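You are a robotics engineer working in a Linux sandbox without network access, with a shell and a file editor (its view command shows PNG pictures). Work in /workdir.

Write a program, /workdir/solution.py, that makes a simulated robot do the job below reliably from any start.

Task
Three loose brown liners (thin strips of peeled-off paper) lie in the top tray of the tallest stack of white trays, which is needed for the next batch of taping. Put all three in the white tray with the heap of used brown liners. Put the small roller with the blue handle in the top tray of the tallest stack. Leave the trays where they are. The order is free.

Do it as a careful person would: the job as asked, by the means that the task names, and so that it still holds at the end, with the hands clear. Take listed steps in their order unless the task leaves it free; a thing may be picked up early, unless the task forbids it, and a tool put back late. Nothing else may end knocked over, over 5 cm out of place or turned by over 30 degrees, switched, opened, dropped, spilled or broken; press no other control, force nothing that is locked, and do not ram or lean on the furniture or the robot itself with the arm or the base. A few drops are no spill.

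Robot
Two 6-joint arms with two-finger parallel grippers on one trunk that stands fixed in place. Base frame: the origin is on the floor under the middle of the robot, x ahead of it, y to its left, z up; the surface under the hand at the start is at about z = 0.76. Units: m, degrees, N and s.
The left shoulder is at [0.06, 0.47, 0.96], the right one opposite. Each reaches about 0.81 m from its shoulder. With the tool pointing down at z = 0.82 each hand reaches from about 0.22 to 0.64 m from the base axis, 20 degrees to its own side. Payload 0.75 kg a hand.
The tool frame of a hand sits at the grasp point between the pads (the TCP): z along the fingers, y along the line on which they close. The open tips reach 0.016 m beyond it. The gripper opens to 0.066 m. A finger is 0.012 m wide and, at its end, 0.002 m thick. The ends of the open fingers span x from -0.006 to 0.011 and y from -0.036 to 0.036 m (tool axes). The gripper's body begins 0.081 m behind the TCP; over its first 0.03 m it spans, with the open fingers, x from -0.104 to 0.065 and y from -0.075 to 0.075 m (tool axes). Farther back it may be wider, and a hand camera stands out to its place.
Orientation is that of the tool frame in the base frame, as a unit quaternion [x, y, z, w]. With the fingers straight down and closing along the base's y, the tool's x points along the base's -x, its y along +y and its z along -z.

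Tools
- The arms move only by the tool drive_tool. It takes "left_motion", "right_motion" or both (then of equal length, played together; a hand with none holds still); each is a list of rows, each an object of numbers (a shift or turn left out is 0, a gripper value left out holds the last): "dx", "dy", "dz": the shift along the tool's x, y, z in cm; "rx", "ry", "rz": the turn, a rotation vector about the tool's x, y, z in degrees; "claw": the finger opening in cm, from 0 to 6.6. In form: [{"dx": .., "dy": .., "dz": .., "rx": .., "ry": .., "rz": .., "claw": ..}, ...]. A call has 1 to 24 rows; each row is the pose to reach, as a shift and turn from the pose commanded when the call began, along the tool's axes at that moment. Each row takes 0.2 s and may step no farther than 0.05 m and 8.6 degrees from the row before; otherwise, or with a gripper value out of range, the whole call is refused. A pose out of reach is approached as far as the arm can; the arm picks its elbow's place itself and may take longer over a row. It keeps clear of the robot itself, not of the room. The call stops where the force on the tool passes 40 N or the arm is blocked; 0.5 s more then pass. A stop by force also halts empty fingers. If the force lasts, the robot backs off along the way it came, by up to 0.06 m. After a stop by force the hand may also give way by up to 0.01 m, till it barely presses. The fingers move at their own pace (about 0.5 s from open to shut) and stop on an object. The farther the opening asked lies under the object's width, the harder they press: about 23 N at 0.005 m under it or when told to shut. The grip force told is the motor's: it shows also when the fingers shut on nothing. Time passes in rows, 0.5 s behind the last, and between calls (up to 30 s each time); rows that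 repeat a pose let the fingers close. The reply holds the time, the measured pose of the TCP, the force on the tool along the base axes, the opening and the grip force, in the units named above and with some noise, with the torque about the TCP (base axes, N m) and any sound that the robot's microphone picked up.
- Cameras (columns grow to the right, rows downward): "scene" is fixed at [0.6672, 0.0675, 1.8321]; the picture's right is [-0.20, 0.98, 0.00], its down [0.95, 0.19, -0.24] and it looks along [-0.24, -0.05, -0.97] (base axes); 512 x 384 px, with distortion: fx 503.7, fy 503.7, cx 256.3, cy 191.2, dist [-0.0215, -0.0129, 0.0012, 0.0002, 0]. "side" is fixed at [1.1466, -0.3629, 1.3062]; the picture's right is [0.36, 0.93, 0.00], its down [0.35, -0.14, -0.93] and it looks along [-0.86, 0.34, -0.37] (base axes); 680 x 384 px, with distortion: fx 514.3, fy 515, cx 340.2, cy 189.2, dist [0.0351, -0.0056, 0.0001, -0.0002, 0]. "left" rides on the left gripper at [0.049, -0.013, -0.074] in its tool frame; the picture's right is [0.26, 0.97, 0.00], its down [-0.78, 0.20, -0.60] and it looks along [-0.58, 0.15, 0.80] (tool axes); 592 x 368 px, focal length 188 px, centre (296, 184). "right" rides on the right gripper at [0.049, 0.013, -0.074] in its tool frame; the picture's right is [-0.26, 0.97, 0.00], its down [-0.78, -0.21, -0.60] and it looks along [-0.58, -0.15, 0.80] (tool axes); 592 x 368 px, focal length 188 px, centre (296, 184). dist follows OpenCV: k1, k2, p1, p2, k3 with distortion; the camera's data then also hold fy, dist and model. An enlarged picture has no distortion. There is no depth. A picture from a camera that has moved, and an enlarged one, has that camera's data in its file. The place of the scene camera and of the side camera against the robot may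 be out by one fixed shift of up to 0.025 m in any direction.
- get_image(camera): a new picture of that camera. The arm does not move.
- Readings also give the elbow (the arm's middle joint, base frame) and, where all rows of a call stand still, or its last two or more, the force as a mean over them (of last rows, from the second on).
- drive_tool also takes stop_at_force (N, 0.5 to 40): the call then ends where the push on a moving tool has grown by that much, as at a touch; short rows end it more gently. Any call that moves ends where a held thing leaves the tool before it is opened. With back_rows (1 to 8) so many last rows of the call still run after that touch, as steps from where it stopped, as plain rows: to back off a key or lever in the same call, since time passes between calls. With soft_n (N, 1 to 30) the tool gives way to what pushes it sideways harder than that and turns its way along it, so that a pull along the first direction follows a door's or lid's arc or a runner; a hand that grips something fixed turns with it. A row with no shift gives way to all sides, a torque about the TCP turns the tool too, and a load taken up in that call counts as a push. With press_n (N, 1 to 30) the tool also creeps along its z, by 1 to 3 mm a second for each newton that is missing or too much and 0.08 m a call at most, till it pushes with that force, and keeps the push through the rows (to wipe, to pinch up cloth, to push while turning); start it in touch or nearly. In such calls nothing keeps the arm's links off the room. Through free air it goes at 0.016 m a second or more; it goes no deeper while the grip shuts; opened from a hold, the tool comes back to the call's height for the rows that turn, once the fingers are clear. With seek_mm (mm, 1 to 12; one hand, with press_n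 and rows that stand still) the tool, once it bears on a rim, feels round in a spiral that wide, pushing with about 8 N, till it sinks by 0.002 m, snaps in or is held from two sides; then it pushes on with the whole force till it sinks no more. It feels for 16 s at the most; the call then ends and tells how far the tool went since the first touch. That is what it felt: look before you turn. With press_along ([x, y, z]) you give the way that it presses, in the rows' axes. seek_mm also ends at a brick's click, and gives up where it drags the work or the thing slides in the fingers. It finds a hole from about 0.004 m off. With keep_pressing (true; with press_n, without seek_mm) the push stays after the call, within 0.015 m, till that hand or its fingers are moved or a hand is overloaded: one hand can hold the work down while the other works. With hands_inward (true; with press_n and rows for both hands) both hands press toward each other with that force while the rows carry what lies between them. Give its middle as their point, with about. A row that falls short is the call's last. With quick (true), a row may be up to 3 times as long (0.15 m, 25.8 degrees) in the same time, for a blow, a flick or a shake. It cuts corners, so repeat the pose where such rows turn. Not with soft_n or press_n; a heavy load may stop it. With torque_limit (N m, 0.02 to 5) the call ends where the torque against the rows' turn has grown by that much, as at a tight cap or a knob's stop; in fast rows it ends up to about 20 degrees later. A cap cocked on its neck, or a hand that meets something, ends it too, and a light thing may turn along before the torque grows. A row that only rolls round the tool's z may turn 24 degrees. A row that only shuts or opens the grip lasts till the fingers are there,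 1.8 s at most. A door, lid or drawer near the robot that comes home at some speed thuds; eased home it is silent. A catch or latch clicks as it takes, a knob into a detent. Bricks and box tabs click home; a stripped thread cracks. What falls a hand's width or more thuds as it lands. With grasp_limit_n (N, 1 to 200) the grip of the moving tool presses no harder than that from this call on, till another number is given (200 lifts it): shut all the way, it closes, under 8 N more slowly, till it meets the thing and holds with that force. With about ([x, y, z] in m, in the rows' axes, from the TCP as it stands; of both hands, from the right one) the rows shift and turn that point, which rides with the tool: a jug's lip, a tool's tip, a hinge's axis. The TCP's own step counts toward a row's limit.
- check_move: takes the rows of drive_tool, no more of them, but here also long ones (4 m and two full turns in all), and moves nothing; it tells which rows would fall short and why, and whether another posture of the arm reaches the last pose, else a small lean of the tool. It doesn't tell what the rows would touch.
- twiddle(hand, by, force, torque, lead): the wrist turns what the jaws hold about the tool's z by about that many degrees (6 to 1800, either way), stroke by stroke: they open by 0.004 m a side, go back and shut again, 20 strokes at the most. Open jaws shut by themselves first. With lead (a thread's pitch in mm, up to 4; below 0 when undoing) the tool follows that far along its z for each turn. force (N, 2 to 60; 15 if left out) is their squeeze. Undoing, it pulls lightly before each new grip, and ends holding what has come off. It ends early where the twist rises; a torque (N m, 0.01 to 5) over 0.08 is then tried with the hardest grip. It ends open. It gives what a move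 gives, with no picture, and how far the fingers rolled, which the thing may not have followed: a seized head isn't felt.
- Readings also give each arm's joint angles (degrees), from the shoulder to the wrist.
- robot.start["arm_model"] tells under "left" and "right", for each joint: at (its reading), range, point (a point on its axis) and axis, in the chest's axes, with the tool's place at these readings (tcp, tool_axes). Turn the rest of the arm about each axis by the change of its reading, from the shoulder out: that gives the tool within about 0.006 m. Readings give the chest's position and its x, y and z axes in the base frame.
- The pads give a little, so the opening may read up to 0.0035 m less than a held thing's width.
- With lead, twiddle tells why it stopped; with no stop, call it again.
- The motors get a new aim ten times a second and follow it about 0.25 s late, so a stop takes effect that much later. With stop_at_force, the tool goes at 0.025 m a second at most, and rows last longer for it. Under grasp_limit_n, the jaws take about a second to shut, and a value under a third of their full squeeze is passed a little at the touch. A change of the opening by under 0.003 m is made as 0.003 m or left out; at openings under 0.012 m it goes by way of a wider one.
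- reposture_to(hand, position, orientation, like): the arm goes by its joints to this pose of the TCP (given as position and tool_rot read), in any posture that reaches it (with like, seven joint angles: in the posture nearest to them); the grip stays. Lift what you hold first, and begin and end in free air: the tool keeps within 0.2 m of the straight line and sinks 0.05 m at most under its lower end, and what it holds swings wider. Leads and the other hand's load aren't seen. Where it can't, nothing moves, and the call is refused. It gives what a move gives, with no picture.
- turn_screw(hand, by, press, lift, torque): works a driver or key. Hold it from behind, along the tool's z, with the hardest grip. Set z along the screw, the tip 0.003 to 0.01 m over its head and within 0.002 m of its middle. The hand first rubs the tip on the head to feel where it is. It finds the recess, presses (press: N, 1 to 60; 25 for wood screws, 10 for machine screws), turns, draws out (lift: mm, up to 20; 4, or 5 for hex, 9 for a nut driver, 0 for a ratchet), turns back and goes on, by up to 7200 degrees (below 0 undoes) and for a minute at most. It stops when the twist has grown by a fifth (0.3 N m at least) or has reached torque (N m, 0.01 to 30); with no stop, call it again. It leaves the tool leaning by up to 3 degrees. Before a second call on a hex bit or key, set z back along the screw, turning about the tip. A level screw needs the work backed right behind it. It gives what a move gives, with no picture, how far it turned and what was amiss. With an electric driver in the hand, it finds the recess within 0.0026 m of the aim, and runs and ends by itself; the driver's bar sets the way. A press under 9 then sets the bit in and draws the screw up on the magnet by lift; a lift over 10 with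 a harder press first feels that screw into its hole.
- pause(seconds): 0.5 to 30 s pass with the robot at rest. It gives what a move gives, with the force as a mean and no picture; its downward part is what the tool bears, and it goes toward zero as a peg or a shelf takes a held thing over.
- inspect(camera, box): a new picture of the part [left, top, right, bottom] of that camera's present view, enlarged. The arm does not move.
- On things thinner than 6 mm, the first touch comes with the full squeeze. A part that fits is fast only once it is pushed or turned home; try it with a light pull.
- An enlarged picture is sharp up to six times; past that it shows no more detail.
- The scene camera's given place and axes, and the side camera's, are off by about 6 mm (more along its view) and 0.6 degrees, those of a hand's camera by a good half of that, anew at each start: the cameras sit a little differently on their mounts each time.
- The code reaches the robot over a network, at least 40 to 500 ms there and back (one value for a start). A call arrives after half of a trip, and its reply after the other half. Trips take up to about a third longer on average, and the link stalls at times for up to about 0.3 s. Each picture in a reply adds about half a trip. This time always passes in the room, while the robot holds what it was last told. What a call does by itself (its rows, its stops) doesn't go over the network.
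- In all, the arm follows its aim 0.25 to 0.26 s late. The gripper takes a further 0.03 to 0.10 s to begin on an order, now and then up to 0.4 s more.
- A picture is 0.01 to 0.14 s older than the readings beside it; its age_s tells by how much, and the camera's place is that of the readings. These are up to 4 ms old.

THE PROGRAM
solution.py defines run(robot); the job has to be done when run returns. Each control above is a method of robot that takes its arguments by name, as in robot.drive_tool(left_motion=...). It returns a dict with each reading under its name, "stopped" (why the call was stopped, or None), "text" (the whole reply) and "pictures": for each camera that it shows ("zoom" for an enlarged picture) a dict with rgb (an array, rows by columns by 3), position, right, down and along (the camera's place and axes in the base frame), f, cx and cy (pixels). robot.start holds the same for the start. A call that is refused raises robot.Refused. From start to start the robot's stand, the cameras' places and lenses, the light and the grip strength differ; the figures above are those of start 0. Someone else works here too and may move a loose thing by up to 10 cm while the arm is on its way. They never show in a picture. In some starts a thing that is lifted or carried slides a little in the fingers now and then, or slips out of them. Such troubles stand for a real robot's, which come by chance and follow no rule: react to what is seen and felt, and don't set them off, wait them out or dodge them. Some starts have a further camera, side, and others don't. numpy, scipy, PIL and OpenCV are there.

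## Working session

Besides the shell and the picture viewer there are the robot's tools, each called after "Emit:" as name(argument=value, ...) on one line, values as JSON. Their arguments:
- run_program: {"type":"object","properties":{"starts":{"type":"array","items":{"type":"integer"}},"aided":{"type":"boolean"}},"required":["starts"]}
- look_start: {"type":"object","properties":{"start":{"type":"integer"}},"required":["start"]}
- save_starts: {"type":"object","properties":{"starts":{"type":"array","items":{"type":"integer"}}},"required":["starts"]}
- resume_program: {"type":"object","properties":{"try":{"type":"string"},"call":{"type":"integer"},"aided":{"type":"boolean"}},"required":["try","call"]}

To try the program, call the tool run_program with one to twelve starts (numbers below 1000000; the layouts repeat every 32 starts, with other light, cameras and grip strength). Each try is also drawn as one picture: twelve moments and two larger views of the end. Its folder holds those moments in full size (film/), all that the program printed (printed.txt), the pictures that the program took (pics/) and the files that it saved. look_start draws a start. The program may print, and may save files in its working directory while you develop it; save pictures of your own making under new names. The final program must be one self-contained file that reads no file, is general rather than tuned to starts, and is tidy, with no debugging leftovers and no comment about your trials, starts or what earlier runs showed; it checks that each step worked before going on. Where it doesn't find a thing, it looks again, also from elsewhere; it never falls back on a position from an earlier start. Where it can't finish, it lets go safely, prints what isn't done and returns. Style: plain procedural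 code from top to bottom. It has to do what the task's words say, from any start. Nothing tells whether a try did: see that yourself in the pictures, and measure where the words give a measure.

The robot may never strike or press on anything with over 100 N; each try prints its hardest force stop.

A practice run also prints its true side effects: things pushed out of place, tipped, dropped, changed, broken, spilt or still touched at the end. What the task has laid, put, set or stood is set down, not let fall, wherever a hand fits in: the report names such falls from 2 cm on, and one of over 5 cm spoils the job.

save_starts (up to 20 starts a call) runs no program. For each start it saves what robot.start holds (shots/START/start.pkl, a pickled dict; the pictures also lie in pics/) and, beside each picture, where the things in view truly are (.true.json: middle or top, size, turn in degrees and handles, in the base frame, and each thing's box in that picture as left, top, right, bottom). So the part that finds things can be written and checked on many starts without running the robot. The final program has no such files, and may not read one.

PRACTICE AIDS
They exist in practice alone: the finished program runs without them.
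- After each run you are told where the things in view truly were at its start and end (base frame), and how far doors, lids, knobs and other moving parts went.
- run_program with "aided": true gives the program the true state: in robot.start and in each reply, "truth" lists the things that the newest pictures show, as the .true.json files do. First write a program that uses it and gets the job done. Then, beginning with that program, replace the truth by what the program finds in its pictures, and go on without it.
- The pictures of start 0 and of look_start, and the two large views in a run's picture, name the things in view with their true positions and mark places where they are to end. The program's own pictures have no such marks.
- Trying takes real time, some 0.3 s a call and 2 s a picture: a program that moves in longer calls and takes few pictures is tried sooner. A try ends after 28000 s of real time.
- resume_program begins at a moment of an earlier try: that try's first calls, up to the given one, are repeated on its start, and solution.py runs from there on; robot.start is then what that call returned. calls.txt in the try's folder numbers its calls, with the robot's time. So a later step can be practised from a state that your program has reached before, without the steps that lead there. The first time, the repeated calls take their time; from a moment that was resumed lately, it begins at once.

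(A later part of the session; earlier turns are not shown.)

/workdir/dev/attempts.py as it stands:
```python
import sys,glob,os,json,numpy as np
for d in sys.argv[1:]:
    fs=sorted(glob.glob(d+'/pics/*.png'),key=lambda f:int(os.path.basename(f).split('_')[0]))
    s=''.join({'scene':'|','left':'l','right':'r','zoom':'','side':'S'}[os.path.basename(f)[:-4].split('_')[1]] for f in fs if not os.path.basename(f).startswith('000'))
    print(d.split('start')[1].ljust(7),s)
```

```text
truly, at the end (base frame, m): used liner middle [0.316, 0.256, 0.767], its own corners [[0.296, 0.273, 0.763], [0.331, 0.233, 0.763], [0.34, 0.244, 0.764], [0.299, 0.276, 0.764]], 53% lying open; liner tray middle [0.39, 0.276, 0.768], turned -90.0 degrees; used liner middle [0.333, 0.297, 0.767], its own corners [[0.314, 0.343, 0.764], [0.338, 0.248, 0.764], [0.359, 0.256, 0.764], [0.331, 0.345, 0.764]], 83% lying open; used liner middle [0.301, 0.306, 0.77], its own corners [[0.312, 0.334, 0.764], [0.29, 0.289, 0.785], [0.307, 0.281, 0.775], [0.318, 0.329, 0.764]], 49% lying open; tape roller middle [0.307, -0.035, 0.928], turned -89.0 degrees; work tray middle [0.409, -0.046, 0.925], turned -91.0 degrees; large tray middle [0.425, 0.646, 0.795], turned -87.0 degrees; large battery tray middle [0.424, 0.647, 0.781], turned -86.0 degrees; swollen battery pack middle [0.417, -0.589, 0.765], turned 3.0 degrees; large battery tray middle [0.423, 0.646, 0.768], turned -87.0 degrees; laid tape strip middle [0.467, -0.547, 0.766], turned 3.0 degrees; lead of pack b one one one middle [0.488, -0.522, 0.762], turned to -0.0 degrees (shut 0.0, open 90.0); finished tray middle [0.421, -0.379, 0.807], turned -86.0 degrees; battery tray middle [0.421, -0.379, 0.794], turned -86.0 degrees; left margin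 of the part-used tape sheet middle [0.438, -0.378, 0.802], turned to -0.0 degrees (shut 0.0, open 90.0); battery tray middle [0.42, -0.379, 0.781], turned -86.0 degrees
truly, parts that move: roller wheel turns from 0 (shut) to 360 (open) degrees: -0 at the start, -0 to 3.2 on the way, 3.2 at the end; left margin of the part-used tape sheet turns from 0 (shut) to 90 (open) degrees: -0 at the start, -0 to -0 on the way, -0 at the end; lead of pack b one one one turns from 0 (shut) to 90 (open) degrees: -0 at the start, -0 to -0 on the way, -0 at the end

start 233426: the program ran to its end; ended at 543 s after 323 calls; force stops 24, the hardest at 40 N; side effects: none; picture: runs/034_start233426/film.png
truly, at the start (base frame, m): used liner middle [0.364, 0.033, 0.92], its own corners [[0.381, 0.055, 0.922], [0.335, 0.029, 0.92], [0.346, 0.01, 0.92], [0.392, 0.036, 0.922]], 100% lying open; liner tray middle [0.464, 0.305, 0.768], turned -95.0 degrees; used liner middle [0.521, 0.01, 0.921], its own corners [[0.48, 0.041, 0.919], [0.544, -0.035, 0.926], [0.561, -0.02, 0.926], [0.497, 0.055, 0.919]], 100% lying open; used liner middle [0.356, -0.057, 0.921], its own corners [[0.355, -0.023, 0.92], [0.336, -0.084, 0.924], [0.357, -0.09, 0.924], [0.376, -0.029, 0.92]], 100% lying open; tape roller middle [0.345, -0.302, 0.811], turned -95.0 degrees; work tray middle [0.441, -0.017, 0.925], turned -97.0 degrees; battery tray middle [0.44, -0.016, 0.912], turned -97.0 degrees; battery tray middle [0.441, -0.016, 0.899], turned -97.0 degrees; battery tray middle [0.442, -0.016, 0.886], turned -97.0 degrees; battery tray middle [0.443, -0.016, 0.873], turned -97.0 degrees; battery tray middle [0.442, -0.016, 0.86], turned -97.0 degrees; battery tray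 middle [0.441, -0.016, 0.847], turned -97.0 degrees; battery tray middle [0.442, -0.016, 0.834], turned -97.0 degrees; battery tray middle [0.443, -0.017, 0.821], turned -97.0 degrees; battery tray middle [0.442, -0.017, 0.808], turned -97.0 degrees; battery tray middle [0.441, -0.016, 0.795], turned -97.0 degrees
truly, at the end (base frame, m): used liner middle [0.383, 0.352, 0.769], its own corners [[0.406, 0.36, 0.771], [0.359, 0.361, 0.763], [0.357, 0.352, 0.763], [0.394, 0.348, 0.782]], 44% lying open; liner tray middle [0.463, 0.305, 0.768], turned -95.0 degrees; used liner middle [0.377, 0.3, 0.767], its own corners [[0.373, 0.349, 0.764], [0.365, 0.251, 0.765], [0.387, 0.251, 0.768], [0.39, 0.347, 0.767]], 84% lying open; used liner middle [0.412, 0.309, 0.767], its own corners [[0.436, 0.314, 0.765], [0.393, 0.301, 0.772], [0.394, 0.294, 0.767], [0.435, 0.314, 0.767]], 40% lying open; tape roller middle [0.351, -0.019, 0.928], turned -96.0 degrees; work tray middle [0.439, -0.019, 0.925], turned -95.0 degrees; swollen battery pack middle [0.404, -0.558, 0.765], turned -3.0 degrees; laid tape strip middle [0.458, -0.521, 0.766], turned -3.0 degrees; large tray middle [0.535, 0.67, 0.795], turned -92.0 degrees; large battery tray middle [0.535, 0.67, 0.781], turned -92.0 degrees; large battery tray middle [0.534, 0.671, 0.768], turned -92.0 degrees; lead of pack b one one one middle [0.481, -0.499, 0.762], turned to -0.0 degrees (shut 0.0, open 90.0); plain battery pack middle [0.429, 0.989, 0.857], turned -97.0 degrees; side tray middle [0.209, 0.866, 0.698], turned -8.0 degrees; finished tray middle [0.422, -0.349, 0.807], turned -92.0 degrees; backing paper middle [0.437, 1.025, 0.862], its own corners [[0.493, 1.193, 0.815], [0.287, 0.913, 0.834], [0.375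, 0.841, 0.869], [0.592, 1.124, 0.834]], 98% lying open
truly, parts that move: roller wheel turns from 0 (shut) to 360 (open) degrees: -0 at the start, -0 to 3.3 on the way, 2.4 at the end; left margin of the part-used tape sheet turns from 0 (shut) to 90 (open) degrees: -0 at the start, -0 to -0 on the way, -0 at the end; lead of pack b one one one turns from 0 (shut) to 90 (open) degrees: -0 at the start, -0 to -0 on the way, -0 at the end
```

```bash
cd /workdir && cmp solution.py dev/main.py && echo same; ls runs | tail -15; python dev/attempts.py runs/034_*; wc -l solution.py
```

```text
same
033_start508364
033_start724090
033_start725510
034_start184289
034_start233426
034_start346185
034_start446944
034_start448787
034_start482670
034_start516770
034_start532471
034_start599397
034_start713091
034_start791872
034_start948704
184289  |llll|llll|llll|rrr|
233426  |llll|llll|llll|llllll|llll|llllll|llllll|llll|rrr|
346185  |llll|llll|llll|rrr|
446944  |llll|llll|llll|rrr|
448787  |llll|llll|llll|rrr|
482670  |llll|llll|llll|rrr|
516770  |llll|llll|llll|rrr|
532471  |llllll|llll|llll|llll|rrrrr|
599397  |llllll|llll|llrrrr|llll|llll|llllll|llll|rrr|
713091  |llll|llll|llll|rrr|
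791872  |llllll|llll|llll|rrr|
948704  |llll|llll|llll|rrr|
991 solution.py
```

```bash
cd /workdir && ls runs/034_start233426 runs/034_start233426/film; cat runs/034_start233426/calls.txt | cut -c1-150 | head -340
```

```text
runs/034_start233426:
calls.txt
film
film.png
pics
printed.txt
solution.py

runs/034_start233426/film:
00_0s.png
01_29s.png
02_66s.png
03_91s.png
04_118s.png
05_163s.png
06_202s.png
07_275s.png
08_329s.png
09_388s.png
10_523s.png
11_543s.png
1 3.6 s drive_tool
2 9.1 s drive_tool
3 10.1 s drive_tool
4 10.2 s get_image
5 12.9 s inspect
6 13.1 s inspect
7 13.3 s inspect
8 23.3 s drive_tool
9 24.7 s drive_tool
10 25.6 s drive_tool
11 25.7 s get_image
12 27.9 s drive_tool
13 28.7 s drive_tool
14 28.8 s get_image
15 29.7 s drive_tool
16 32.7 s drive_tool
17 34.5 s drive_tool
18 36.7 s drive_tool
19 38.9 s drive_tool
20 39.0 s get_image
21 41.6 s drive_tool
22 43.4 s drive_tool
23 43.5 s get_image
24 44.6 s drive_tool
25 48.0 s drive_tool
26 50.3 s drive_tool
27 51.5 s drive_tool
28 54.5 s drive_tool
29 56.3 s drive_tool
30 58.5 s drive_tool
31 60.7 s drive_tool
32 62.9 s drive_tool
33 63.7 s drive_tool
34 64.5 s drive_tool
35 65.3 s drive_tool
36 66.1 s drive_tool
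37 66.9 s drive_tool
38 68.5 s drive_tool
39 70.1 s drive_tool
40 71.9 s drive_tool
41 74.9 s drive_tool
42 75.0 s get_image
43 77.8 s inspect
44 78.0 s inspect
45 78.1 s inspect
46 86.2 s drive_tool
47 88.0 s drive_tool
48 88.8 s drive_tool
49 88.8 s get_image
50 90.4 s drive_tool
51 90.5 s get_image
52 91.4 s drive_tool
53 94.4 s drive_tool
54 96.2 s drive_tool
55 98.4 s drive_tool
56 98.5 s get_image
57 101.5 s drive_tool
58 103.5 s drive_tool
59 103.5 s get_image
60 104.6 s drive_tool
61 107.6 s drive_tool
62 109.8 s drive_tool
63 111.0 s drive_tool
64 114.0 s drive_tool
65 115.8 s drive_tool
66 118.0 s drive_tool
67 120.2 s drive_tool
68 122.4 s drive_tool
69 123.2 s drive_tool
70 124.0 s drive_tool
71 124.8 s drive_tool
72 125.6 s drive_tool
73 126.8 s drive_tool
74 128.5 s drive_tool
75 130.3 s drive_tool
76 134.9 s drive_tool
77 135.0 s get_image
78 137.4 s inspect
79 137.6 s inspect
80 137.7 s inspect
81 145.4 s drive_tool
82 147.2 s drive_tool
83 148.0 s drive_tool
84 148.0 s get_image
85 149.8 s drive_tool
86 149.9 s get_image
87 150.7 s drive_tool
88 153.7 s drive_tool
89 155.5 s drive_tool
90 155.6 s get_image
91 158.4 s drive_tool
92 160.9 s drive_tool
93 161.0 s get_image
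94 162.7 s drive_tool
95 163.7 s drive_tool
96 164.8 s drive_tool
97 166.0 s drive_tool
98 168.9 s drive_tool
99 170.8 s drive_tool
100 173.0 s drive_tool
101 175.2 s drive_tool
102 177.4 s drive_tool
103 178.2 s drive_tool
104 179.0 s drive_tool
105 179.8 s drive_tool
106 182.4 s drive_tool
107 184.0 s drive_tool
108 189.4 s drive_tool
109 190.8 s drive_tool
110 190.9 s get_image
111 193.6 s inspect
112 193.7 s inspect
113 193.8 s inspect
114 202.2 s drive_tool
115 203.8 s drive_tool
116 204.6 s drive_tool
117 204.7 s get_image
118 206.7 s drive_tool
119 206.8 s get_image
120 207.7 s drive_tool
121 210.7 s drive_tool
122 212.6 s drive_tool
123 212.6 s get_image
124 213.7 s drive_tool
125 215.2 s drive_tool
126 215.2 s get_image
127 216.1 s drive_tool
128 219.1 s drive_tool
129 220.9 s drive_tool
130 221.0 s get_image
131 224.5 s drive_tool
132 225.8 s drive_tool
133 227.2 s drive_tool
134 230.2 s drive_tool
135 230.3 s get_image
136 231.7 s drive_tool
137 233.2 s drive_tool
138 234.3 s drive_tool
139 235.9 s drive_tool
140 237.7 s drive_tool
141 239.9 s drive_tool
142 242.1 s drive_tool
143 244.3 s drive_tool
144 245.1 s drive_tool
145 245.9 s drive_tool
146 247.9 s drive_tool
147 249.7 s drive_tool
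148 255.1 s drive_tool
149 256.7 s drive_tool
150 256.8 s get_image
151 259.3 s inspect
152 259.4 s inspect
153 259.6 s inspect
154 265.4 s drive_tool
155 266.2 s drive_tool
156 266.3 s get_image
157 268.2 s drive_tool
158 268.3 s get_image
159 275.4 s drive_tool
160 276.2 s drive_tool
161 276.3 s get_image
162 282.8 s drive_tool
163 287.8 s drive_tool
164 287.8 s get_image
165 288.9 s drive_tool
166 294.3 s drive_tool
167 295.7 s drive_tool
168 295.8 s get_image
169 298.4 s inspect
170 298.5 s inspect
171 298.6 s inspect
172 306.9 s drive_tool
173 308.6 s drive_tool
174 309.4 s drive_tool
175 309.5 s get_image
176 311.4 s drive_tool
177 312.2 s drive_tool
178 312.3 s get_image
179 313.1 s drive_tool
180 316.1 s drive_tool
181 317.9 s drive_tool
182 320.1 s drive_tool
183 320.2 s get_image
184 321.3 s drive_tool
185 322.8 s drive_tool
186 322.9 s get_image
187 324.0 s drive_tool
188 327.0 s drive_tool
189 328.8 s drive_tool
190 328.9 s get_image
191 331.8 s drive_tool
192 333.5 s drive_tool
193 334.7 s drive_tool
194 339.5 s drive_tool
195 339.6 s get_image
196 340.9 s drive_tool
197 342.2 s drive_tool
198 343.5 s drive_tool
199 346.5 s drive_tool
200 348.3 s drive_tool
201 350.5 s drive_tool
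202 352.7 s drive_tool
203 354.9 s drive_tool
204 355.7 s drive_tool
205 356.5 s drive_tool
206 357.3 s drive_tool
207 359.3 s drive_tool
208 360.9 s drive_tool
209 361.7 s drive_tool
210 367.2 s drive_tool
211 368.6 s drive_tool
212 368.7 s get_image
213 371.4 s inspect
214 371.5 s inspect
215 371.6 s inspect
216 377.4 s drive_tool
217 378.4 s drive_tool
218 378.5 s get_image
219 380.3 s drive_tool
220 380.4 s get_image
221 384.3 s drive_tool
222 385.1 s drive_tool
223 385.2 s get_image
224 387.2 s drive_tool
225 388.2 s drive_tool
226 388.3 s get_image
227 389.1 s drive_tool
228 392.1 s drive_tool
229 393.9 s drive_tool
230 394.0 s get_image
231 398.6 s drive_tool
232 399.7 s drive_tool
233 400.9 s drive_tool
234 402.3 s drive_tool
235 402.4 s get_image
236 403.5 s drive_tool
237 404.5 s drive_tool
238 405.7 s drive_tool
239 407.4 s drive_tool
240 409.4 s drive_tool
241 410.1 s drive_tool
242 411.0 s drive_tool
243 411.9 s drive_tool
244 412.7 s drive_tool
245 413.5 s drive_tool
246 414.8 s drive_tool
247 415.9 s drive_tool
248 416.7 s drive_tool
249 417.8 s drive_tool
250 418.6 s drive_tool
251 419.4 s drive_tool
252 421.4 s drive_tool
253 423.0 s drive_tool
254 428.4 s drive_tool
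255 430.0 s drive_tool
256 430.1 s get_image
257 432.2 s inspect
258 432.4 s inspect
259 432.5 s inspect
260 440.3 s drive_tool
261 441.8 s drive_tool
262 442.8 s drive_tool
263 442.8 s get_image
264 444.9 s drive_tool
265 445.8 s drive_tool
266 445.8 s get_image
267 446.7 s drive_tool
268 449.7 s drive_tool
269 451.5 s drive_tool
270 453.7 s drive_tool
271 453.8 s get_image
272 456.1 s drive_tool
273 458.2 s drive_tool
274 460.2 s drive_tool
275 460.3 s get_image
276 461.4 s drive_tool
277 465.0 s drive_tool
278 467.2 s drive_tool
279 468.4 s drive_tool
280 471.4 s drive_tool
281 473.2 s drive_tool
282 475.4 s drive_tool
283 477.6 s drive_tool
284 479.8 s drive_tool
285 480.6 s drive_tool
286 481.5 s drive_tool
287 482.3 s drive_tool
288 483.1 s drive_tool
289 483.9 s drive_tool
290 485.9 s drive_tool
291 487.5 s drive_tool
292 489.3 s drive_tool
293 493.7 s drive_tool
294 493.8 s get_image
295 496.8 s inspect
296 497.0 s inspect
297 497.1 s inspect
298 503.5 s drive_tool
299 504.9 s drive_tool
300 504.9 s get_image
301 506.9 s drive_tool
302 507.2 s get_image
303 508.1 s drive_tool
304 511.1 s drive_tool
305 512.9 s drive_tool
306 515.1 s drive_tool
307 515.2 s get_image
308 516.7 s drive_tool
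309 519.3 s drive_tool
310 522.5 s drive_tool
311 523.5 s drive_tool
312 524.5 s drive_tool
313 527.5 s drive_tool
314 529.3 s drive_tool
315 530.5 s drive_tool
316 532.1 s drive_tool
317 532.9 s drive_tool
318 538.3 s drive_tool
319 539.9 s drive_tool
320 540.0 s get_image
321 542.3 s inspect
322 542.5 s inspect
323 542.6 s inspect
```

View /workdir/runs/034_start233426/film.png

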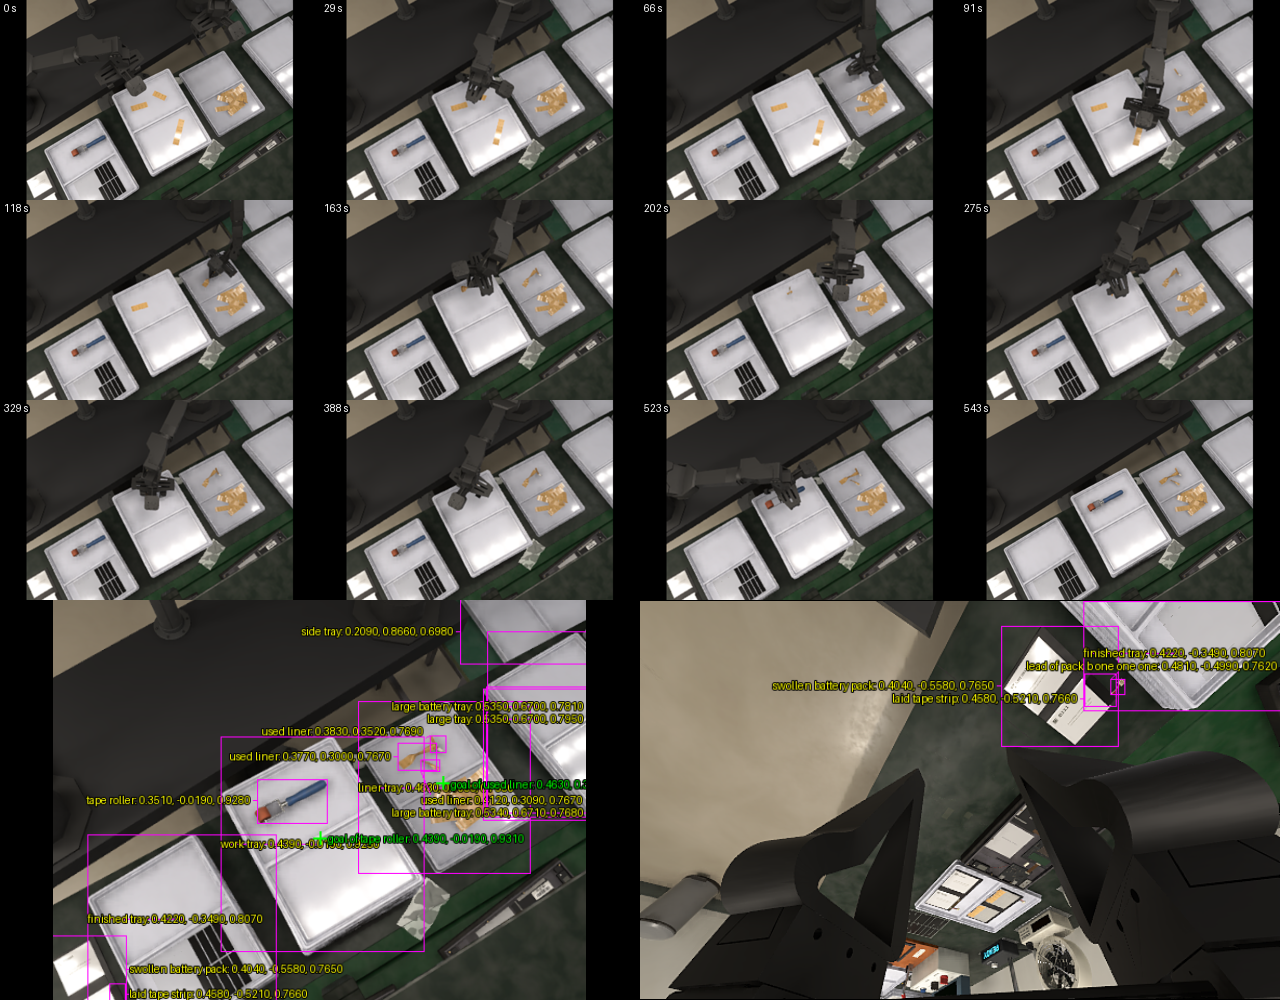

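```bash
cd /workdir && sed -n 1,520p solution.py
```

```text
"""Move the loose liners from the tallest stack of trays to the tray with the heap,
then lay the roller in the top tray of that stack.

A tray is (x, y, rim height, yaw). A hand pose is (x, y, z of the fingertips, heading, tilt):
the fingers close level and across the heading, and lean from the vertical toward it by the tilt.
"""
import cv2
import numpy as np
from scipy.optimize import minimize
from scipy.spatial import cKDTree
from scipy.spatial.transform import Rotation

UP = np.array([0.0, 0.0, 1.0])
TABLE_Z = 0.76
LINER_COUNT = 3
LINER_CURL = 0.002  # m, the mean height of a liner over what it lies on
HEAP_AREA = 4000  # mm^2, more than any single liner covers

# The robot (m). Points of the hand are in tool axes.
SHOULDER = {"left": np.array([0.06, 0.47, 0.96]), "right": np.array([0.06, -0.47, 0.96])}
WRIST_TO_TCP = 0.2
FULL_REACH = 0.598
EASY_REACH = 0.586
PLATE_FRONT, PLATE_TOP = 0.19, 0.845  # the space kept free round the plate that the arms stand on
FINGERTIP = np.array([0.003, 0.0, 0.016])
BODY_POINTS = np.array([(x, y, -0.081) for x in (-0.104, -0.02, 0.065) for y in (-0.075, 0, 0.075)]
                       + [(x, y, -0.15) for x in (-0.12, 0.05) for y in (-0.06, 0.06)] + [(0.06, 0, -0.07)])

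# The trays (m): half sizes of the outline, of the bright ridge on the rim and of the floor.
TRAY_HALF = np.array([0.170, 0.1275])
RIDGE_HALF = np.array([0.161, 0.119])
FLOOR_HALF = np.array([0.151, 0.109])
DIVIDER_HALF = 0.007
RIM_HEIGHT = 0.015

# The roller (m), from the middle of its handle toward its wheel.
HANDLE_RADIUS = 0.009
BALANCE_POINT = 0.023
WHEEL_POINT = 0.092
ROLLER_ENDS = (-0.042, 0.104)

# Finger openings (cm). A liner is pinched lightly, by a gap about as wide as the doubled paper.
LINER_OPENING = 4.2
LINER_PINCH = 0.25
ROLLER_OPENING = 4.6
FULL_OPENING = 6.6


# ---------------------------------------------------------------- geometry

def turn(angle):
    c, s = np.cos(np.radians(angle)), np.sin(np.radians(angle))
    return np.moveaxis(np.array([[c, -s], [s, c]]), (0, 1), (-2, -1))


def bearing(vector):
    return np.degrees(np.arctan2(vector[..., 1], vector[..., 0]))


def wrap(angle, period=360):
    return (angle + period / 2) % period - period / 2


def grid(*values):
    return np.stack(np.meshgrid(*values, indexing="ij"), -1).reshape(-1, len(values)).astype(float)


def long_axis(points):
    return np.linalg.eigh(np.cov(points.T))[1][:, 1]


def in_tray_axes(tray, xy):
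    return (xy - tray[:2]) @ turn(tray[3])


def covers(tray, xy, half):
    return (abs(in_tray_axes(tray, xy)) < half).all(-1)


def wall_clearance(tray, xy):
    """How far points lie from the nearest wall of a compartment; negative off its floor."""
    local = abs(in_tray_axes(tray, xy))
    return np.minimum((FLOOR_HALF - local).min(-1), local[..., 0] - DIVIDER_HALF)


def ground(trays, xy, margin=0.0):
    """Height of the table, tray floor or rim under points, with the rims widened by a margin."""
    height = np.full(xy.shape[:-1], TABLE_Z)
    for tray in trays:
        top = tray[2] - RIM_HEIGHT * (wall_clearance(tray, xy) > margin)
        height = np.where(covers(tray, xy, TRAY_HALF + margin), np.maximum(height, top), height)
    return height


def in_sight(trays, eye, xy, z):
    """Which points at one height aren't hidden from a camera by the top of a taller stack."""
    clear = np.ones(xy.shape[:-1], bool)
    for tray in trays:
        if tray[2] > z + 0.04:
            crossing = xy + (eye[:2] - xy) * (tray[2] - z) / (eye[2] - z)
            clear &= ~covers(tray, crossing, TRAY_HALF)
    return clear


def tool_axes(heading, tilt):
    return Rotation.from_euler("ZY", np.stack([heading, 180 - tilt], -1), degrees=True).as_matrix()


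def tip_offset(axes):
    """From the TCP to the point between the fingertips, at the height of their lowest corners."""
    return axes @ FINGERTIP - 0.008 * abs(axes[..., 2, :1]) * UP


# ---------------------------------------------------------------- pictures

def project(pic, points):
    rays = np.asarray(points, float) - pic["position"]
    depth = np.maximum(rays @ pic["along"], 1e-4)
    x, y = rays @ pic["right"] / depth, rays @ pic["down"] / depth
    k1, k2, p1, p2, k3 = pic.get("dist", np.zeros(5))
    r2 = np.minimum(x * x + y * y, 1.5)
    radial = 1 + r2 * (k1 + r2 * (k2 + r2 * k3))
    x, y = (x * radial + 2 * p1 * x * y + p2 * (r2 + 2 * x * x),
            y * radial + p1 * (r2 + 2 * y * y) + 2 * p2 * x * y)
    return np.stack([pic["cx"] + pic["f"] * x, pic["cy"] + pic.get("fy", pic["f"]) * y], -1)


def plan_view(pic, centre, half, z, cell=0.001, yaw=0.0):
    """A picture redrawn on a level plane: colours, the place of each cell and which cells are in view."""
    u, v = (np.arange(-round(h / cell), round(h / cell) + 1) * cell for h in half)
    xy = grid(u, v).reshape(len(u), len(v), 2) @ turn(yaw).T + np.asarray(centre)[:2]
    pixels = project(pic, np.dstack([xy, np.full(xy.shape[:2], z)])).astype(np.float32)
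    last = np.float32(pic["rgb"].shape[1::-1]) - 1
    seen = ((pixels >= 0) & (pixels <= last)).all(-1)
    return cv2.remap(pic["rgb"].astype(np.float32), np.clip(pixels, 0, last), None, cv2.INTER_LINEAR), xy, seen


def morph(mask, operation, size):
    disc = cv2.getStructuringElement(cv2.MORPH_ELLIPSE, (size, size))
    return cv2.morphologyEx(mask.astype(np.uint8), operation, disc) > 0


def colour_masks(rgb, seen, sample=True):
    """Sort pixels by their colour against the white of the trays. A liner's back is pale, not brown."""
    red, green, blue = np.log(cv2.GaussianBlur(rgb.astype(np.float32), (0, 0), 1.0) + 10).transpose(2, 0, 1)
    glare = blue > np.log(250)
    usable = seen & sample & ~glare
    if usable.any():
        white = usable & (blue > np.percentile(blue[usable], 90) - 0.5)
        red, green, blue = red - np.median((red - green)[white]), green, blue - np.median((blue - green)[white])
        level = np.median(green[white])
    else:
        level = np.log(250)
    warmth, light = red - blue, np.exp(green - level) * seen
    wheel = morph((warmth > 0.3) & (red - green > 0.52 * warmth) & (light > 0.2), cv2.MORPH_OPEN, 5)
    brown = (warmth > 0.28) & (light > 0.36) & ~morph(wheel, cv2.MORPH_DILATE, 13)
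    pale = morph((warmth > 0.085) & (light > 0.55) & (light < 1.15) & ~glare, cv2.MORPH_OPEN, 3)
    handle = morph((warmth < -0.2) & (blue - green > 0.11) & (light > 0.15), cv2.MORPH_OPEN, 5)
    return {"brown": brown, "paper": brown | pale, "deep brown": brown & (warmth > 0.5),
            "handle": handle, "wheel": wheel, "bare": (light > 0.5) & (light < 1.15) & (abs(warmth) < 0.06) & ~glare}


def blobs(mask, gap, least):
    """The patches of a mask, joined across narrow gaps, that have at least so many pixels."""
    count, labels = cv2.connectedComponents(morph(mask, cv2.MORPH_DILATE, gap).astype(np.uint8))
    patches = (mask & (labels == label) for label in range(1, count))
    return [patch for patch in patches if patch.sum() >= least]


def fixed_picture(job, camera, tray=None):
    """A picture of a fixed camera, enlarged on a tray if one is given, with its place corrected."""
    if tray is None:
        pic = job["robot"].get_image(camera=camera)["pictures"][camera]
    else:
        corners = grid((-1, 1), (-1, 1)) * (TRAY_HALF + 0.03) @ turn(tray[3]).T + tray[:2]
        pixels = project(job["overview"], np.c_[corners, np.full(4, tray[2])])
        pixels = np.clip(pixels, 0, job["overview"]["rgb"].shape[1::-1])
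        box = [int(v) for v in np.r_[pixels.min(0), pixels.max(0)]]
        try:
            pic = job["robot"].inspect(camera=camera, box=box)["pictures"]["zoom"]
        except job["robot"].Refused:
            return job["overview"]
    return dict(pic, position=pic["position"] + job["camera shift"])


def camera_lean(pic, tray):
    """The turn of a camera that makes the edges of a tray's rim run level and along its sides, or None."""
    ends = cv2.createLineSegmentDetector().detect(cv2.cvtColor(pic["rgb"], cv2.COLOR_RGB2GRAY))[0]
    if ends is None:
        return None
    ends = ends.reshape(-1, 2, 2) - np.array([pic["cx"], pic["cy"]])
    rays = pic["along"] + ends @ np.array([pic["right"], pic["down"]]) / pic["f"]
    xy = pic["position"][:2] + rays[..., :2] * (tray[2] - pic["position"][2]) / np.minimum(rays[..., 2:], -1e-3)
    lengths = np.linalg.norm(ends[:, 0] - ends[:, 1], axis=1)
    on_rim = (lengths > 25) & (covers(tray, xy, TRAY_HALF + 0.04) & (wall_clearance(tray, xy) < 0.04)).all(1)
    lengths, normals = lengths[on_rim], np.cross(rays[on_rim, 0], rays[on_rim, 1])
    normals /= np.linalg.norm(normals, axis=1, keepdims=True)

    def agreement(angles, tolerance):
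        turned = normals @ Rotation.from_rotvec(angles, degrees=True).as_matrix().T
        return np.exp(-0.5 * (np.degrees(turned[:, :2] @ turn(tray[3])) / tolerance) ** 2)

    angles = np.zeros(3)
    for tolerance in (4, 2, 1, 0.5):
        angles = minimize(lambda a: a @ a - lengths @ agreement(a, tolerance).max(1), angles).x
    support = lengths @ agreement(angles, 0.5)
    trusted = support.min() > 100 and support.sum() > 1000 and np.linalg.norm(angles) < 11
    return Rotation.from_rotvec(angles, degrees=True).as_matrix() if trusted else None


def mount_error(pic, tcp, axes, gap):
    """How far a hand's camera sits from its given place, in tool axes, from where the open fingertips show."""
    grey = cv2.GaussianBlur(pic["rgb"].max(-1).astype(np.float32), (0, 0), 1.0)
    pixels = np.dstack(np.indices(grey.shape)[::-1])
    errors = []
    for side in (-1, 1):
        marks = np.array([(0.011, side * gap / 2, 0.016), (0.021, side * (gap / 2 - 0.008), 0.016)])
        corner, outward = project(pic, tcp + marks @ axes.T)
        near = np.linalg.norm(pixels - corner, axis=-1) < 28
        dark = pixels[near & (grey < min(75, (np.percentile(grey[near], 80) + grey[near].min()) / 2))] - corner
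        if len(dark):
            errors.append(dark[np.argmax(dark @ (outward - corner))])
    if gap < 0.03 or len(errors) < 2 or np.linalg.norm(errors[0] - errors[1]) > 9 \
            or np.linalg.norm(errors, axis=1).max() > 23:
        return None
    depth = (tcp + axes @ (0.011, 0, 0.016) - pic["position"]) @ pic["along"]
    return -np.mean(errors, 0) @ np.array([pic["right"], pic["down"]]) @ axes * depth / pic["f"]


def hand_picture(job, hand):
    """A picture of a hand's camera with its pose corrected. Over a tray it also tells how the hand truly leans."""
    pic = job["robot"].get_image(camera=hand)["pictures"][hand]
    pic = dict(pic, **{key: np.array(pic[key], float) for key in ("position", "right", "down", "along")})
    tcp, axes = read_pose(job, hand)
    tray = min(job["trays"], key=lambda tray: np.linalg.norm(tray[:2] - tcp[:2]))
    lean = camera_lean(pic, tray) if tcp[2] > tray[2] + 0.05 else None
    if lean is not None:
        job["lean"][hand] = lean
    error = mount_error(pic, tcp, axes, finger_gap(job, hand))
    if error is not None:
        job["mount error"][hand] = error
    lean = job["lean"][hand]
    return dict(pic, position=tcp + lean @ (pic["position"] - tcp + axes @ job["mount error"][hand]),
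                **{key: lean @ pic[key] for key in ("right", "down", "along")})


# ---------------------------------------------------------------- finding things

def ridge_lines(pic, tray):
    """How clearly a tray's ends, divider and long sides show as ridges, half by half, and how much is in view."""
    a, b = RIDGE_HALF
    t = np.linspace(-0.9, 0.9, 60)
    local = np.array([grid([u], b * t) for u in (-a, 0, a)] + [grid(a * t, [v]) for v in (-b, b)])
    across = np.array([[(0.005, 0)]] * 3 + [[(0, 0.005)]] * 2)
    xy = np.vstack([local - across, local, local + across]) @ turn(tray[3]).T + tray[:2]
    pixels = project(pic, np.dstack([xy, np.full(xy.shape[:2], tray[2])])).astype(np.float32)
    seen = ((pixels[5:10] > 3) & (pixels[5:10] < np.array(pic["rgb"].shape[1::-1]) - 4)).all(-1)
    before, on, after = np.split(cv2.remap(pic["rgb"][..., 2].astype(np.float32), pixels, None, cv2.INTER_CUBIC), 3)
    strength = np.clip((on - np.maximum(before, after)) / (on + 60), -0.02, 0.12) * seen
    return strength.reshape(5, 2, -1).mean(2), seen.reshape(5, 2, -1).mean(2)


def fit_tray(pic, guess):
    """Refine a tray's pose, its height following from its apparent size. None if no tray is there."""
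    simplex = np.vstack([guess, guess + np.diag([0.002, 0.002, 0.01, 0.7])])
    tray = minimize(lambda t: -ridge_lines(pic, t)[0].sum(), guess, method="Nelder-Mead",
                    options={"initial_simplex": simplex, "xatol": 1e-3, "fatol": 1e-4}).x
    strength, seen = ridge_lines(pic, tray)
    best_four = np.sort(strength.mean(1) / np.maximum(seen.mean(1), 0.2))[1:]
    side_walls = (strength / np.maximum(seen, 0.2))[3:].max(0)
    # One line may be hidden. Each compartment has to show a side wall, or the divider could pass for an end.
    clear = best_four[0] > 0.025 and best_four.mean() > 0.05 and side_walls.min() > 0.025
    return tray if clear and seen.mean() > 0.55 else None


def tray_guesses(pic):
    """Rough poses at which the ridges in a picture make the pattern of a tray."""
    cell, pad, level, eye = 0.003, 90, TABLE_Z + 0.1, pic["position"]
    centre, half = (0.45, 0.0), (0.42, 0.9)
    rgb, _, seen = plan_view(pic, centre, half, level, cell)
    du, dv = np.gradient(cv2.GaussianBlur(rgb[..., 2], (0, 0), 1.5))
    edges = (du + 1j * dv)[seen]
    main_yaw = np.degrees(np.angle(np.sum(edges ** 4 / (abs(edges) ** 2 + 1)))) / 4
    guesses = []
    for twist in np.r_[-7:8, 83:98]:
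        rgb, xy, seen = plan_view(pic, centre, half if twist < 45 else half[::-1], level, cell, main_yaw + twist)
        blue, lines = rgb[..., 2], []
        for axis, length in ((0, (65, 1)), (1, (1, 91))):
            beside = np.maximum(np.roll(blue, 2, axis), np.roll(blue, -2, axis))
            ridge = np.clip((blue - beside) / (blue + 60), -0.02, 0.08) * (seen & (blue > 70))
            lines.append(np.pad(np.sqrt(np.maximum(cv2.blur(ridge, length), 0)), pad))
        best, height = np.zeros_like(blue), np.zeros_like(blue)
        for z in np.arange(TABLE_Z - 0.04, TABLE_Z + 0.3, 0.01):
            a, b = np.minimum(np.round(RIDGE_HALF * (eye[2] - level) / (eye[2] - z) / cell), pad - 1).astype(int)
            score = (sum(lines[0][pad + k:k - pad, pad:-pad] for k in (-a, 0, a))
                     + sum(lines[1][pad:-pad, pad + k:k - pad] for k in (-b, b)))
            height[score > best] = z
            best = np.maximum(best, score)
        for i, j in np.argwhere((best == cv2.dilate(best, np.ones((41, 41)))) & (best > 0.7)):
            middle = eye[:2] + (xy[i, j] - eye[:2]) * (eye[2] - height[i, j]) / (eye[2] - level)
            guesses.append((best[i, j], np.r_[middle, height[i, j], main_yaw + twist]))
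    distinct = []
    for _, guess in sorted(guesses, key=lambda g: -g[0]):
        if sum(np.linalg.norm(guess[:2] - other[:2]) < 0.03 for other in distinct) < 3:
            distinct.append(guess)
    return distinct


def find_trays(pic, known):
    """The top tray of each stack in view, the tallest first. Of fits that overlap in the picture the clearest wins."""
    fits = [fit_tray(pic, guess) for guess in tray_guesses(pic) + known]
    eye, trays = pic["position"], []
    for fit in sorted((fit for fit in fits if fit is not None), key=lambda fit: -ridge_lines(pic, fit)[0].sum()):
        slant = (fit[:2] - eye[:2]) / (fit[2] - eye[2])
        if not any(covers(tray, fit[:2] + slant * (tray[2] - fit[2]), 1.4 * RIDGE_HALF) for tray in trays):
            trays.append(fit)
    return sorted(trays, key=lambda tray: -tray[2])


def roller_outline(middle, heading):
    return middle + grid(ROLLER_ENDS, (-0.014, 0.014)) @ turn(heading).T


def find_roller(pic, tray):
    """The blue handle with a red wheel in line with it, lying in this tray, or None."""
    floor = tray[2] - RIM_HEIGHT
    rgb, xy, seen = plan_view(pic, tray, TRAY_HALF + 0.06, floor + HANDLE_RADIUS, yaw=tray[3])
    masks = colour_masks(rgb, seen)
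    for patch in blobs(masks["handle"], 9, 400):
        points = xy[patch]
        axis = long_axis(points)
        along = (points - points.mean(0)) @ axis
        middle = points.mean(0) + axis * (along.min() + along.max()) / 2
        for way in (axis, -axis):
            wheel = np.linalg.norm(xy[masks["wheel"]] - middle - WHEEL_POINT * way, axis=1) < 0.025
            in_tray = covers(tray, middle + BALANCE_POINT * way, TRAY_HALF)
            if in_tray and 0.05 < np.ptp(along) < 0.11 and wheel.sum() > 40:
                return {"colour": "handle", "points": points, "tray": tray, "floor": floor, "height": HANDLE_RADIUS,
                        "middle": middle, "way": way, "outline": roller_outline(middle, bearing(way))}
    return None


def liner_from(points, tray=None):
    floor = TABLE_Z if tray is None else tray[2] - RIM_HEIGHT
    return {"colour": "paper", "points": points, "tray": tray, "floor": floor, "height": LINER_CURL,
            "outline": cv2.boxPoints(cv2.minAreaRect(np.float32(points * 1000))) / 1000.0}


def paper_area(liners):
    return sum(len(liner["points"]) for liner in liners)


def find_paper(pic, tray, trays, roller, colour="paper"):
    """Each patch of liner paper in a tray or across its rim. A point stands for a square millimetre."""
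    floor = tray[2] - RIM_HEIGHT
    rgb, xy, seen = plan_view(pic, tray, TRAY_HALF + 0.03, floor + LINER_CURL, yaw=tray[3])
    seen &= in_sight(trays, pic["position"], xy, floor)
    inside = covers(tray, xy, RIDGE_HALF)
    masks = colour_masks(rgb, seen, inside)
    paper = np.where(wall_clearance(tray, xy) > 0, masks[colour], masks["deep brown"])
    if roller is not None:
        local = (xy - roller["outline"].mean(0)) @ turn(bearing(roller["way"]))
        paper &= (abs(local) > (0.085, 0.025)).any(-1) | masks["deep brown"]
    paper = morph(paper, cv2.MORPH_OPEN, 3)
    patches = blobs(paper | morph(paper, cv2.MORPH_CLOSE, 31) & ~masks["bare"], 7, 50)
    return [liner_from(xy[morph(patch, cv2.MORPH_CLOSE, 15)], tray) for patch in patches
            if (patch & inside & masks["brown"]).sum() > 20 or (patch & inside & paper).sum() > 200]


def find_strays(pic, trays, centre, half):
    """The liners that lie on the table, outside all trays."""
    rgb, xy, seen = plan_view(pic, centre, half, TABLE_Z + 0.008)
    masks = colour_masks(rgb, seen)
    strays = []
    for patch in blobs(morph(masks["brown"], cv2.MORPH_OPEN, 3), 15, 80):
        middle = xy[patch].mean(0)
        if patch.sum() < 3500 and masks["deep brown"][patch].mean() > 0.3 \
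                and in_sight(trays, pic["position"], middle, TABLE_Z) \
                and not any(covers(tray, middle, RIDGE_HALF) for tray in trays):
            # One that leans on the tall stack seems nearer to it than its foot is.
            local = in_tray_axes(trays[0], middle)
            overlap = TRAY_HALF + 0.022 - abs(local)
            push = turn(trays[0][3]) @ (np.sign(local) * (overlap == overlap.min()) * max(overlap.min(), 0))
            strays.append(liner_from(xy[morph(patch, cv2.MORPH_CLOSE, 21)] + push))
    return strays


def triangulate(pics, colour, centre, half):
    """Where the sight lines of several pictures to the largest patch of a colour meet, or None."""
    level, planes, offsets = TABLE_Z + 0.06, [], []
    for pic in pics:
        rgb, xy, seen = plan_view(pic, centre, half, level)
        patches = blobs(colour_masks(rgb, seen)[colour], 9, 40)
        if not patches:
            return None
        ray = np.r_[xy[max(patches, key=np.sum)].mean(0), level] - pic["position"]
        planes.append(np.eye(3) - np.outer(ray, ray) / (ray @ ray))
        offsets.append(planes[-1] @ pic["position"])
    point = np.linalg.solve(sum(planes), sum(offsets))
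    return point if np.linalg.norm(planes[0] @ point - offsets[0]) < 0.012 and abs(point[2] - level) < 0.13 else None


def survey(job, camera, stand_off):
    """Move the arms out of the view and find the trays (the tall stack first), the loose liners and the roller."""
    for hand in SHOULDER:
        park(job, hand, stand_off)
    job["camera shift"] = np.r_[np.median(job["shifts seen"], 0), np.median(job["shifts felt"] or [0])]
    job["overview"] = fixed_picture(job, camera)
    trays = find_trays(job["overview"], job["trays"])
    trays += [known for known in job["trays"] if not any(covers(tray, known[:2], TRAY_HALF) for tray in trays)]
    pics = [fixed_picture(job, camera, tray) for tray in trays]
    closer = [fit_tray(pic, tray) for pic, tray in zip(pics, trays)]
    trays = [tray if fit is None else fit for tray, fit in zip(trays, closer)]
    rollers = [find_roller(pic, tray) for pic, tray in zip(pics, trays)]
    paper = [find_paper(pic, tray, trays, roller) for pic, tray, roller in zip(pics, trays, rollers)]
    sizes = [max([len(patch["points"]) for patch in patches], default=0) for patches in paper]
    if max(sizes, default=0) < HEAP_AREA:
        return False
    heap = int(np.argmax(sizes))
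    if job["trays"]:
        stacks = [tray for tray in trays if covers(job["trays"][0], tray[:2], TRAY_HALF)]
    else:
        stacks = [trays[i] for i in np.argsort(sizes)[::-1] if sizes[i] and trays[i][2] > trays[heap][2] + 0.08]
    if not stacks:
        return False
    # A larger kind of tray is fitted too high, so none that seems to rival the tall stack is kept.
    job["trays"] = stacks[:1] + [tray for tray in trays if tray[2] < stacks[0][2] - 0.06]
    job["heap tray"], job["heap"], job["liners"] = trays[heap], np.zeros((0, 2)), []
    job["roller"] = next((roller for roller in rollers if roller is not None), None)
    for index, patches in enumerate(paper):
        if index != heap and trays[index] is not stacks[0]:
            # In the other trays a merely pale patch may be a sheen on what they hold.
            patches = find_paper(pics[index], trays[index], trays, rollers[index], "deep brown")
        for patch in patches:
            points = patch["points"]
            if index == heap and (len(points) >= HEAP_AREA or covers(trays[heap], points, RIDGE_HALF).mean() > 0.85):
                job["heap"] = np.vstack([job["heap"], points])
            else:
                job["liners"].append(patch)
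    return True


def match(pic, thing, floor, around, reach):
    """The shift, within reach of the given one, that lays a thing's shape on what a hand picture shows.

    The same colour in a ring round the shape counts against a shift, so that no larger patch is taken for it.
    """
    centre = thing["points"].mean(0)
    cells = np.round((thing["points"] - centre) / 0.001).astype(int)
    size, steps = abs(cells).max() + 18, round(reach / 0.001)
    shape = np.zeros((2 * size + 1, 2 * size + 1), bool)
    shape[tuple((cells + size).T)] = True
    shape = morph(shape, cv2.MORPH_CLOSE, 3)
    ring = morph(shape, cv2.MORPH_DILATE, 35) & ~morph(shape, cv2.MORPH_DILATE, 15)
    rgb, xy, seen = plan_view(pic, centre + around, [(size + steps) * 0.001] * 2, floor + thing["height"])
    if thing["tray"] is not None:
        seen &= covers(thing["tray"], xy - around, TRAY_HALF + 0.005)
    masks = colour_masks(rgb, seen)
    coloured = np.float32(masks[thing["colour"]])
    evidence = cv2.GaussianBlur(np.float32(coloured - 0.4 * masks["bare"]), (0, 0), 2)
    score = (cv2.matchTemplate(evidence, np.float32(shape / shape.sum()), cv2.TM_CCORR)
             - cv2.matchTemplate(coloured, np.float32(ring / ring.sum()), cv2.TM_CCORR)).ravel()
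    shifts = grid(*[np.arange(-steps, steps + 1)] * 2) * 0.001
    best = np.argmax(score - np.linalg.norm(shifts, axis=1))
    return around + shifts[best] if score[best] > 0.2 and abs(shifts[best]).max() < reach - 0.0005 else None


def left_behind(job, hand, liner, spot):
    """Whether the hand's camera shows no paper at the fingertips, and the liner on the floor near a spot."""
    pic = hand_picture(job, hand)
    tcp, axes = tcp_pose(job, hand)
    column, row = np.round(project(pic, tcp + axes @ (0.011, 0, 0.012))).astype(int)
    view = pic["rgb"][:row + 30]
    paper = colour_masks(view, np.ones(view.shape[:2], bool))["paper"]
    if paper[row - 14:row + 22, column - 12:column + 12].sum() > 10:
        return False
    return match(pic, liner, spot[2], spot[:2] - liner["points"].mean(0), 0.05) is not None


# ---------------------------------------------------------------- choosing hand poses

def best_pose(job, hand, poses, costs, opening, shift=(0, 0)):
    """The cheapest of these poses that is in reach and keeps the hand off the trays, with its cost."""
    axes = tool_axes(poses[:, 3], poses[:, 4])
    tcp = poses[:, :3] - tip_offset(axes)
    wrist = tcp + np.r_[shift, 0] - WRIST_TO_TCP * axes[:, :, 2] @ job["lean"][hand] - SHOULDER[hand]
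    stretch, twist = np.linalg.norm(wrist, axis=1), abs(wrap(poses[:, 3] - bearing(wrist)))
    costs = costs + 0.03 * twist + 0.5 * np.maximum(twist - 110, 0)
    costs += 300 * np.maximum(stretch - 0.56, 0) + 4000 * np.maximum(stretch - EASY_REACH, 0)
    in_reach = (stretch < FULL_REACH - 0.003) & (np.linalg.norm(wrist[:, :2], axis=1) > 0.24)
    usable = np.flatnonzero(in_reach & (twist < 150))
    usable = usable[np.argsort(costs[usable])[:60000]]
    if not len(usable):
        return None, np.inf
    poses, costs, axes, tcp = poses[usable], costs[usable], axes[usable], tcp[usable]
    body = tcp[:, None] + BODY_POINTS @ axes.transpose(0, 2, 1)
    costs[(body[..., 2] < ground(job["trays"], body[..., :2], 0.025) + 0.01).any(1)] = np.inf
    costs[((body[..., 0] < PLATE_FRONT) & (body[..., 2] < PLATE_TOP)).any(1)] = np.inf
    costs += 60 * (body[..., 2] < ground(job["trays"], body[..., :2], 0.045) - 0.01).any(1)
    sweep = grid((-0.006, 0.011), np.linspace(-1, 1, 5) * (opening / 200 + 0.003), [0.016])
    sweep = tcp[:, None] + sweep @ axes.transpose(0, 2, 1)
    for margin, step, penalty in ((0.0, 0.005, 60), (0.006, 0.005, 25), (0.006, 0.03, np.inf)):
        costs[ground(job["trays"], sweep[..., :2], margin).max(1) > poses[:, 2] + step] += penalty
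    best = np.argmin(costs)
    return (poses[best], costs[best]) if np.isfinite(costs[best]) else (None, np.inf)


def plan_liner_grip(job, hand, liner, shift=(0, 0)):
    """A pose with a fingertip on the floor on either side of the strip, as square to it as may be.

    The more the hand leans, the worse its camera judges distance, so the farther it keeps from the near end.
    """
    points = liner["points"]
    centre, axis = points.mean(0), long_axis(points)
    wanted = centre + axis * (0, 0.014, -0.014)[job["misses"] % 3]
    order = np.argsort((points - centre) @ axis)
    aside, skew, tilt = grid((0, -0.007, 0.007), np.arange(-180, 180, 5), np.r_[-33:0:9, 0:55:3]).T
    poses, costs = [], []
    for spot in points[order[np.linspace(0, len(order) - 1, 15).astype(int)]]:
        for _ in range(4):
```

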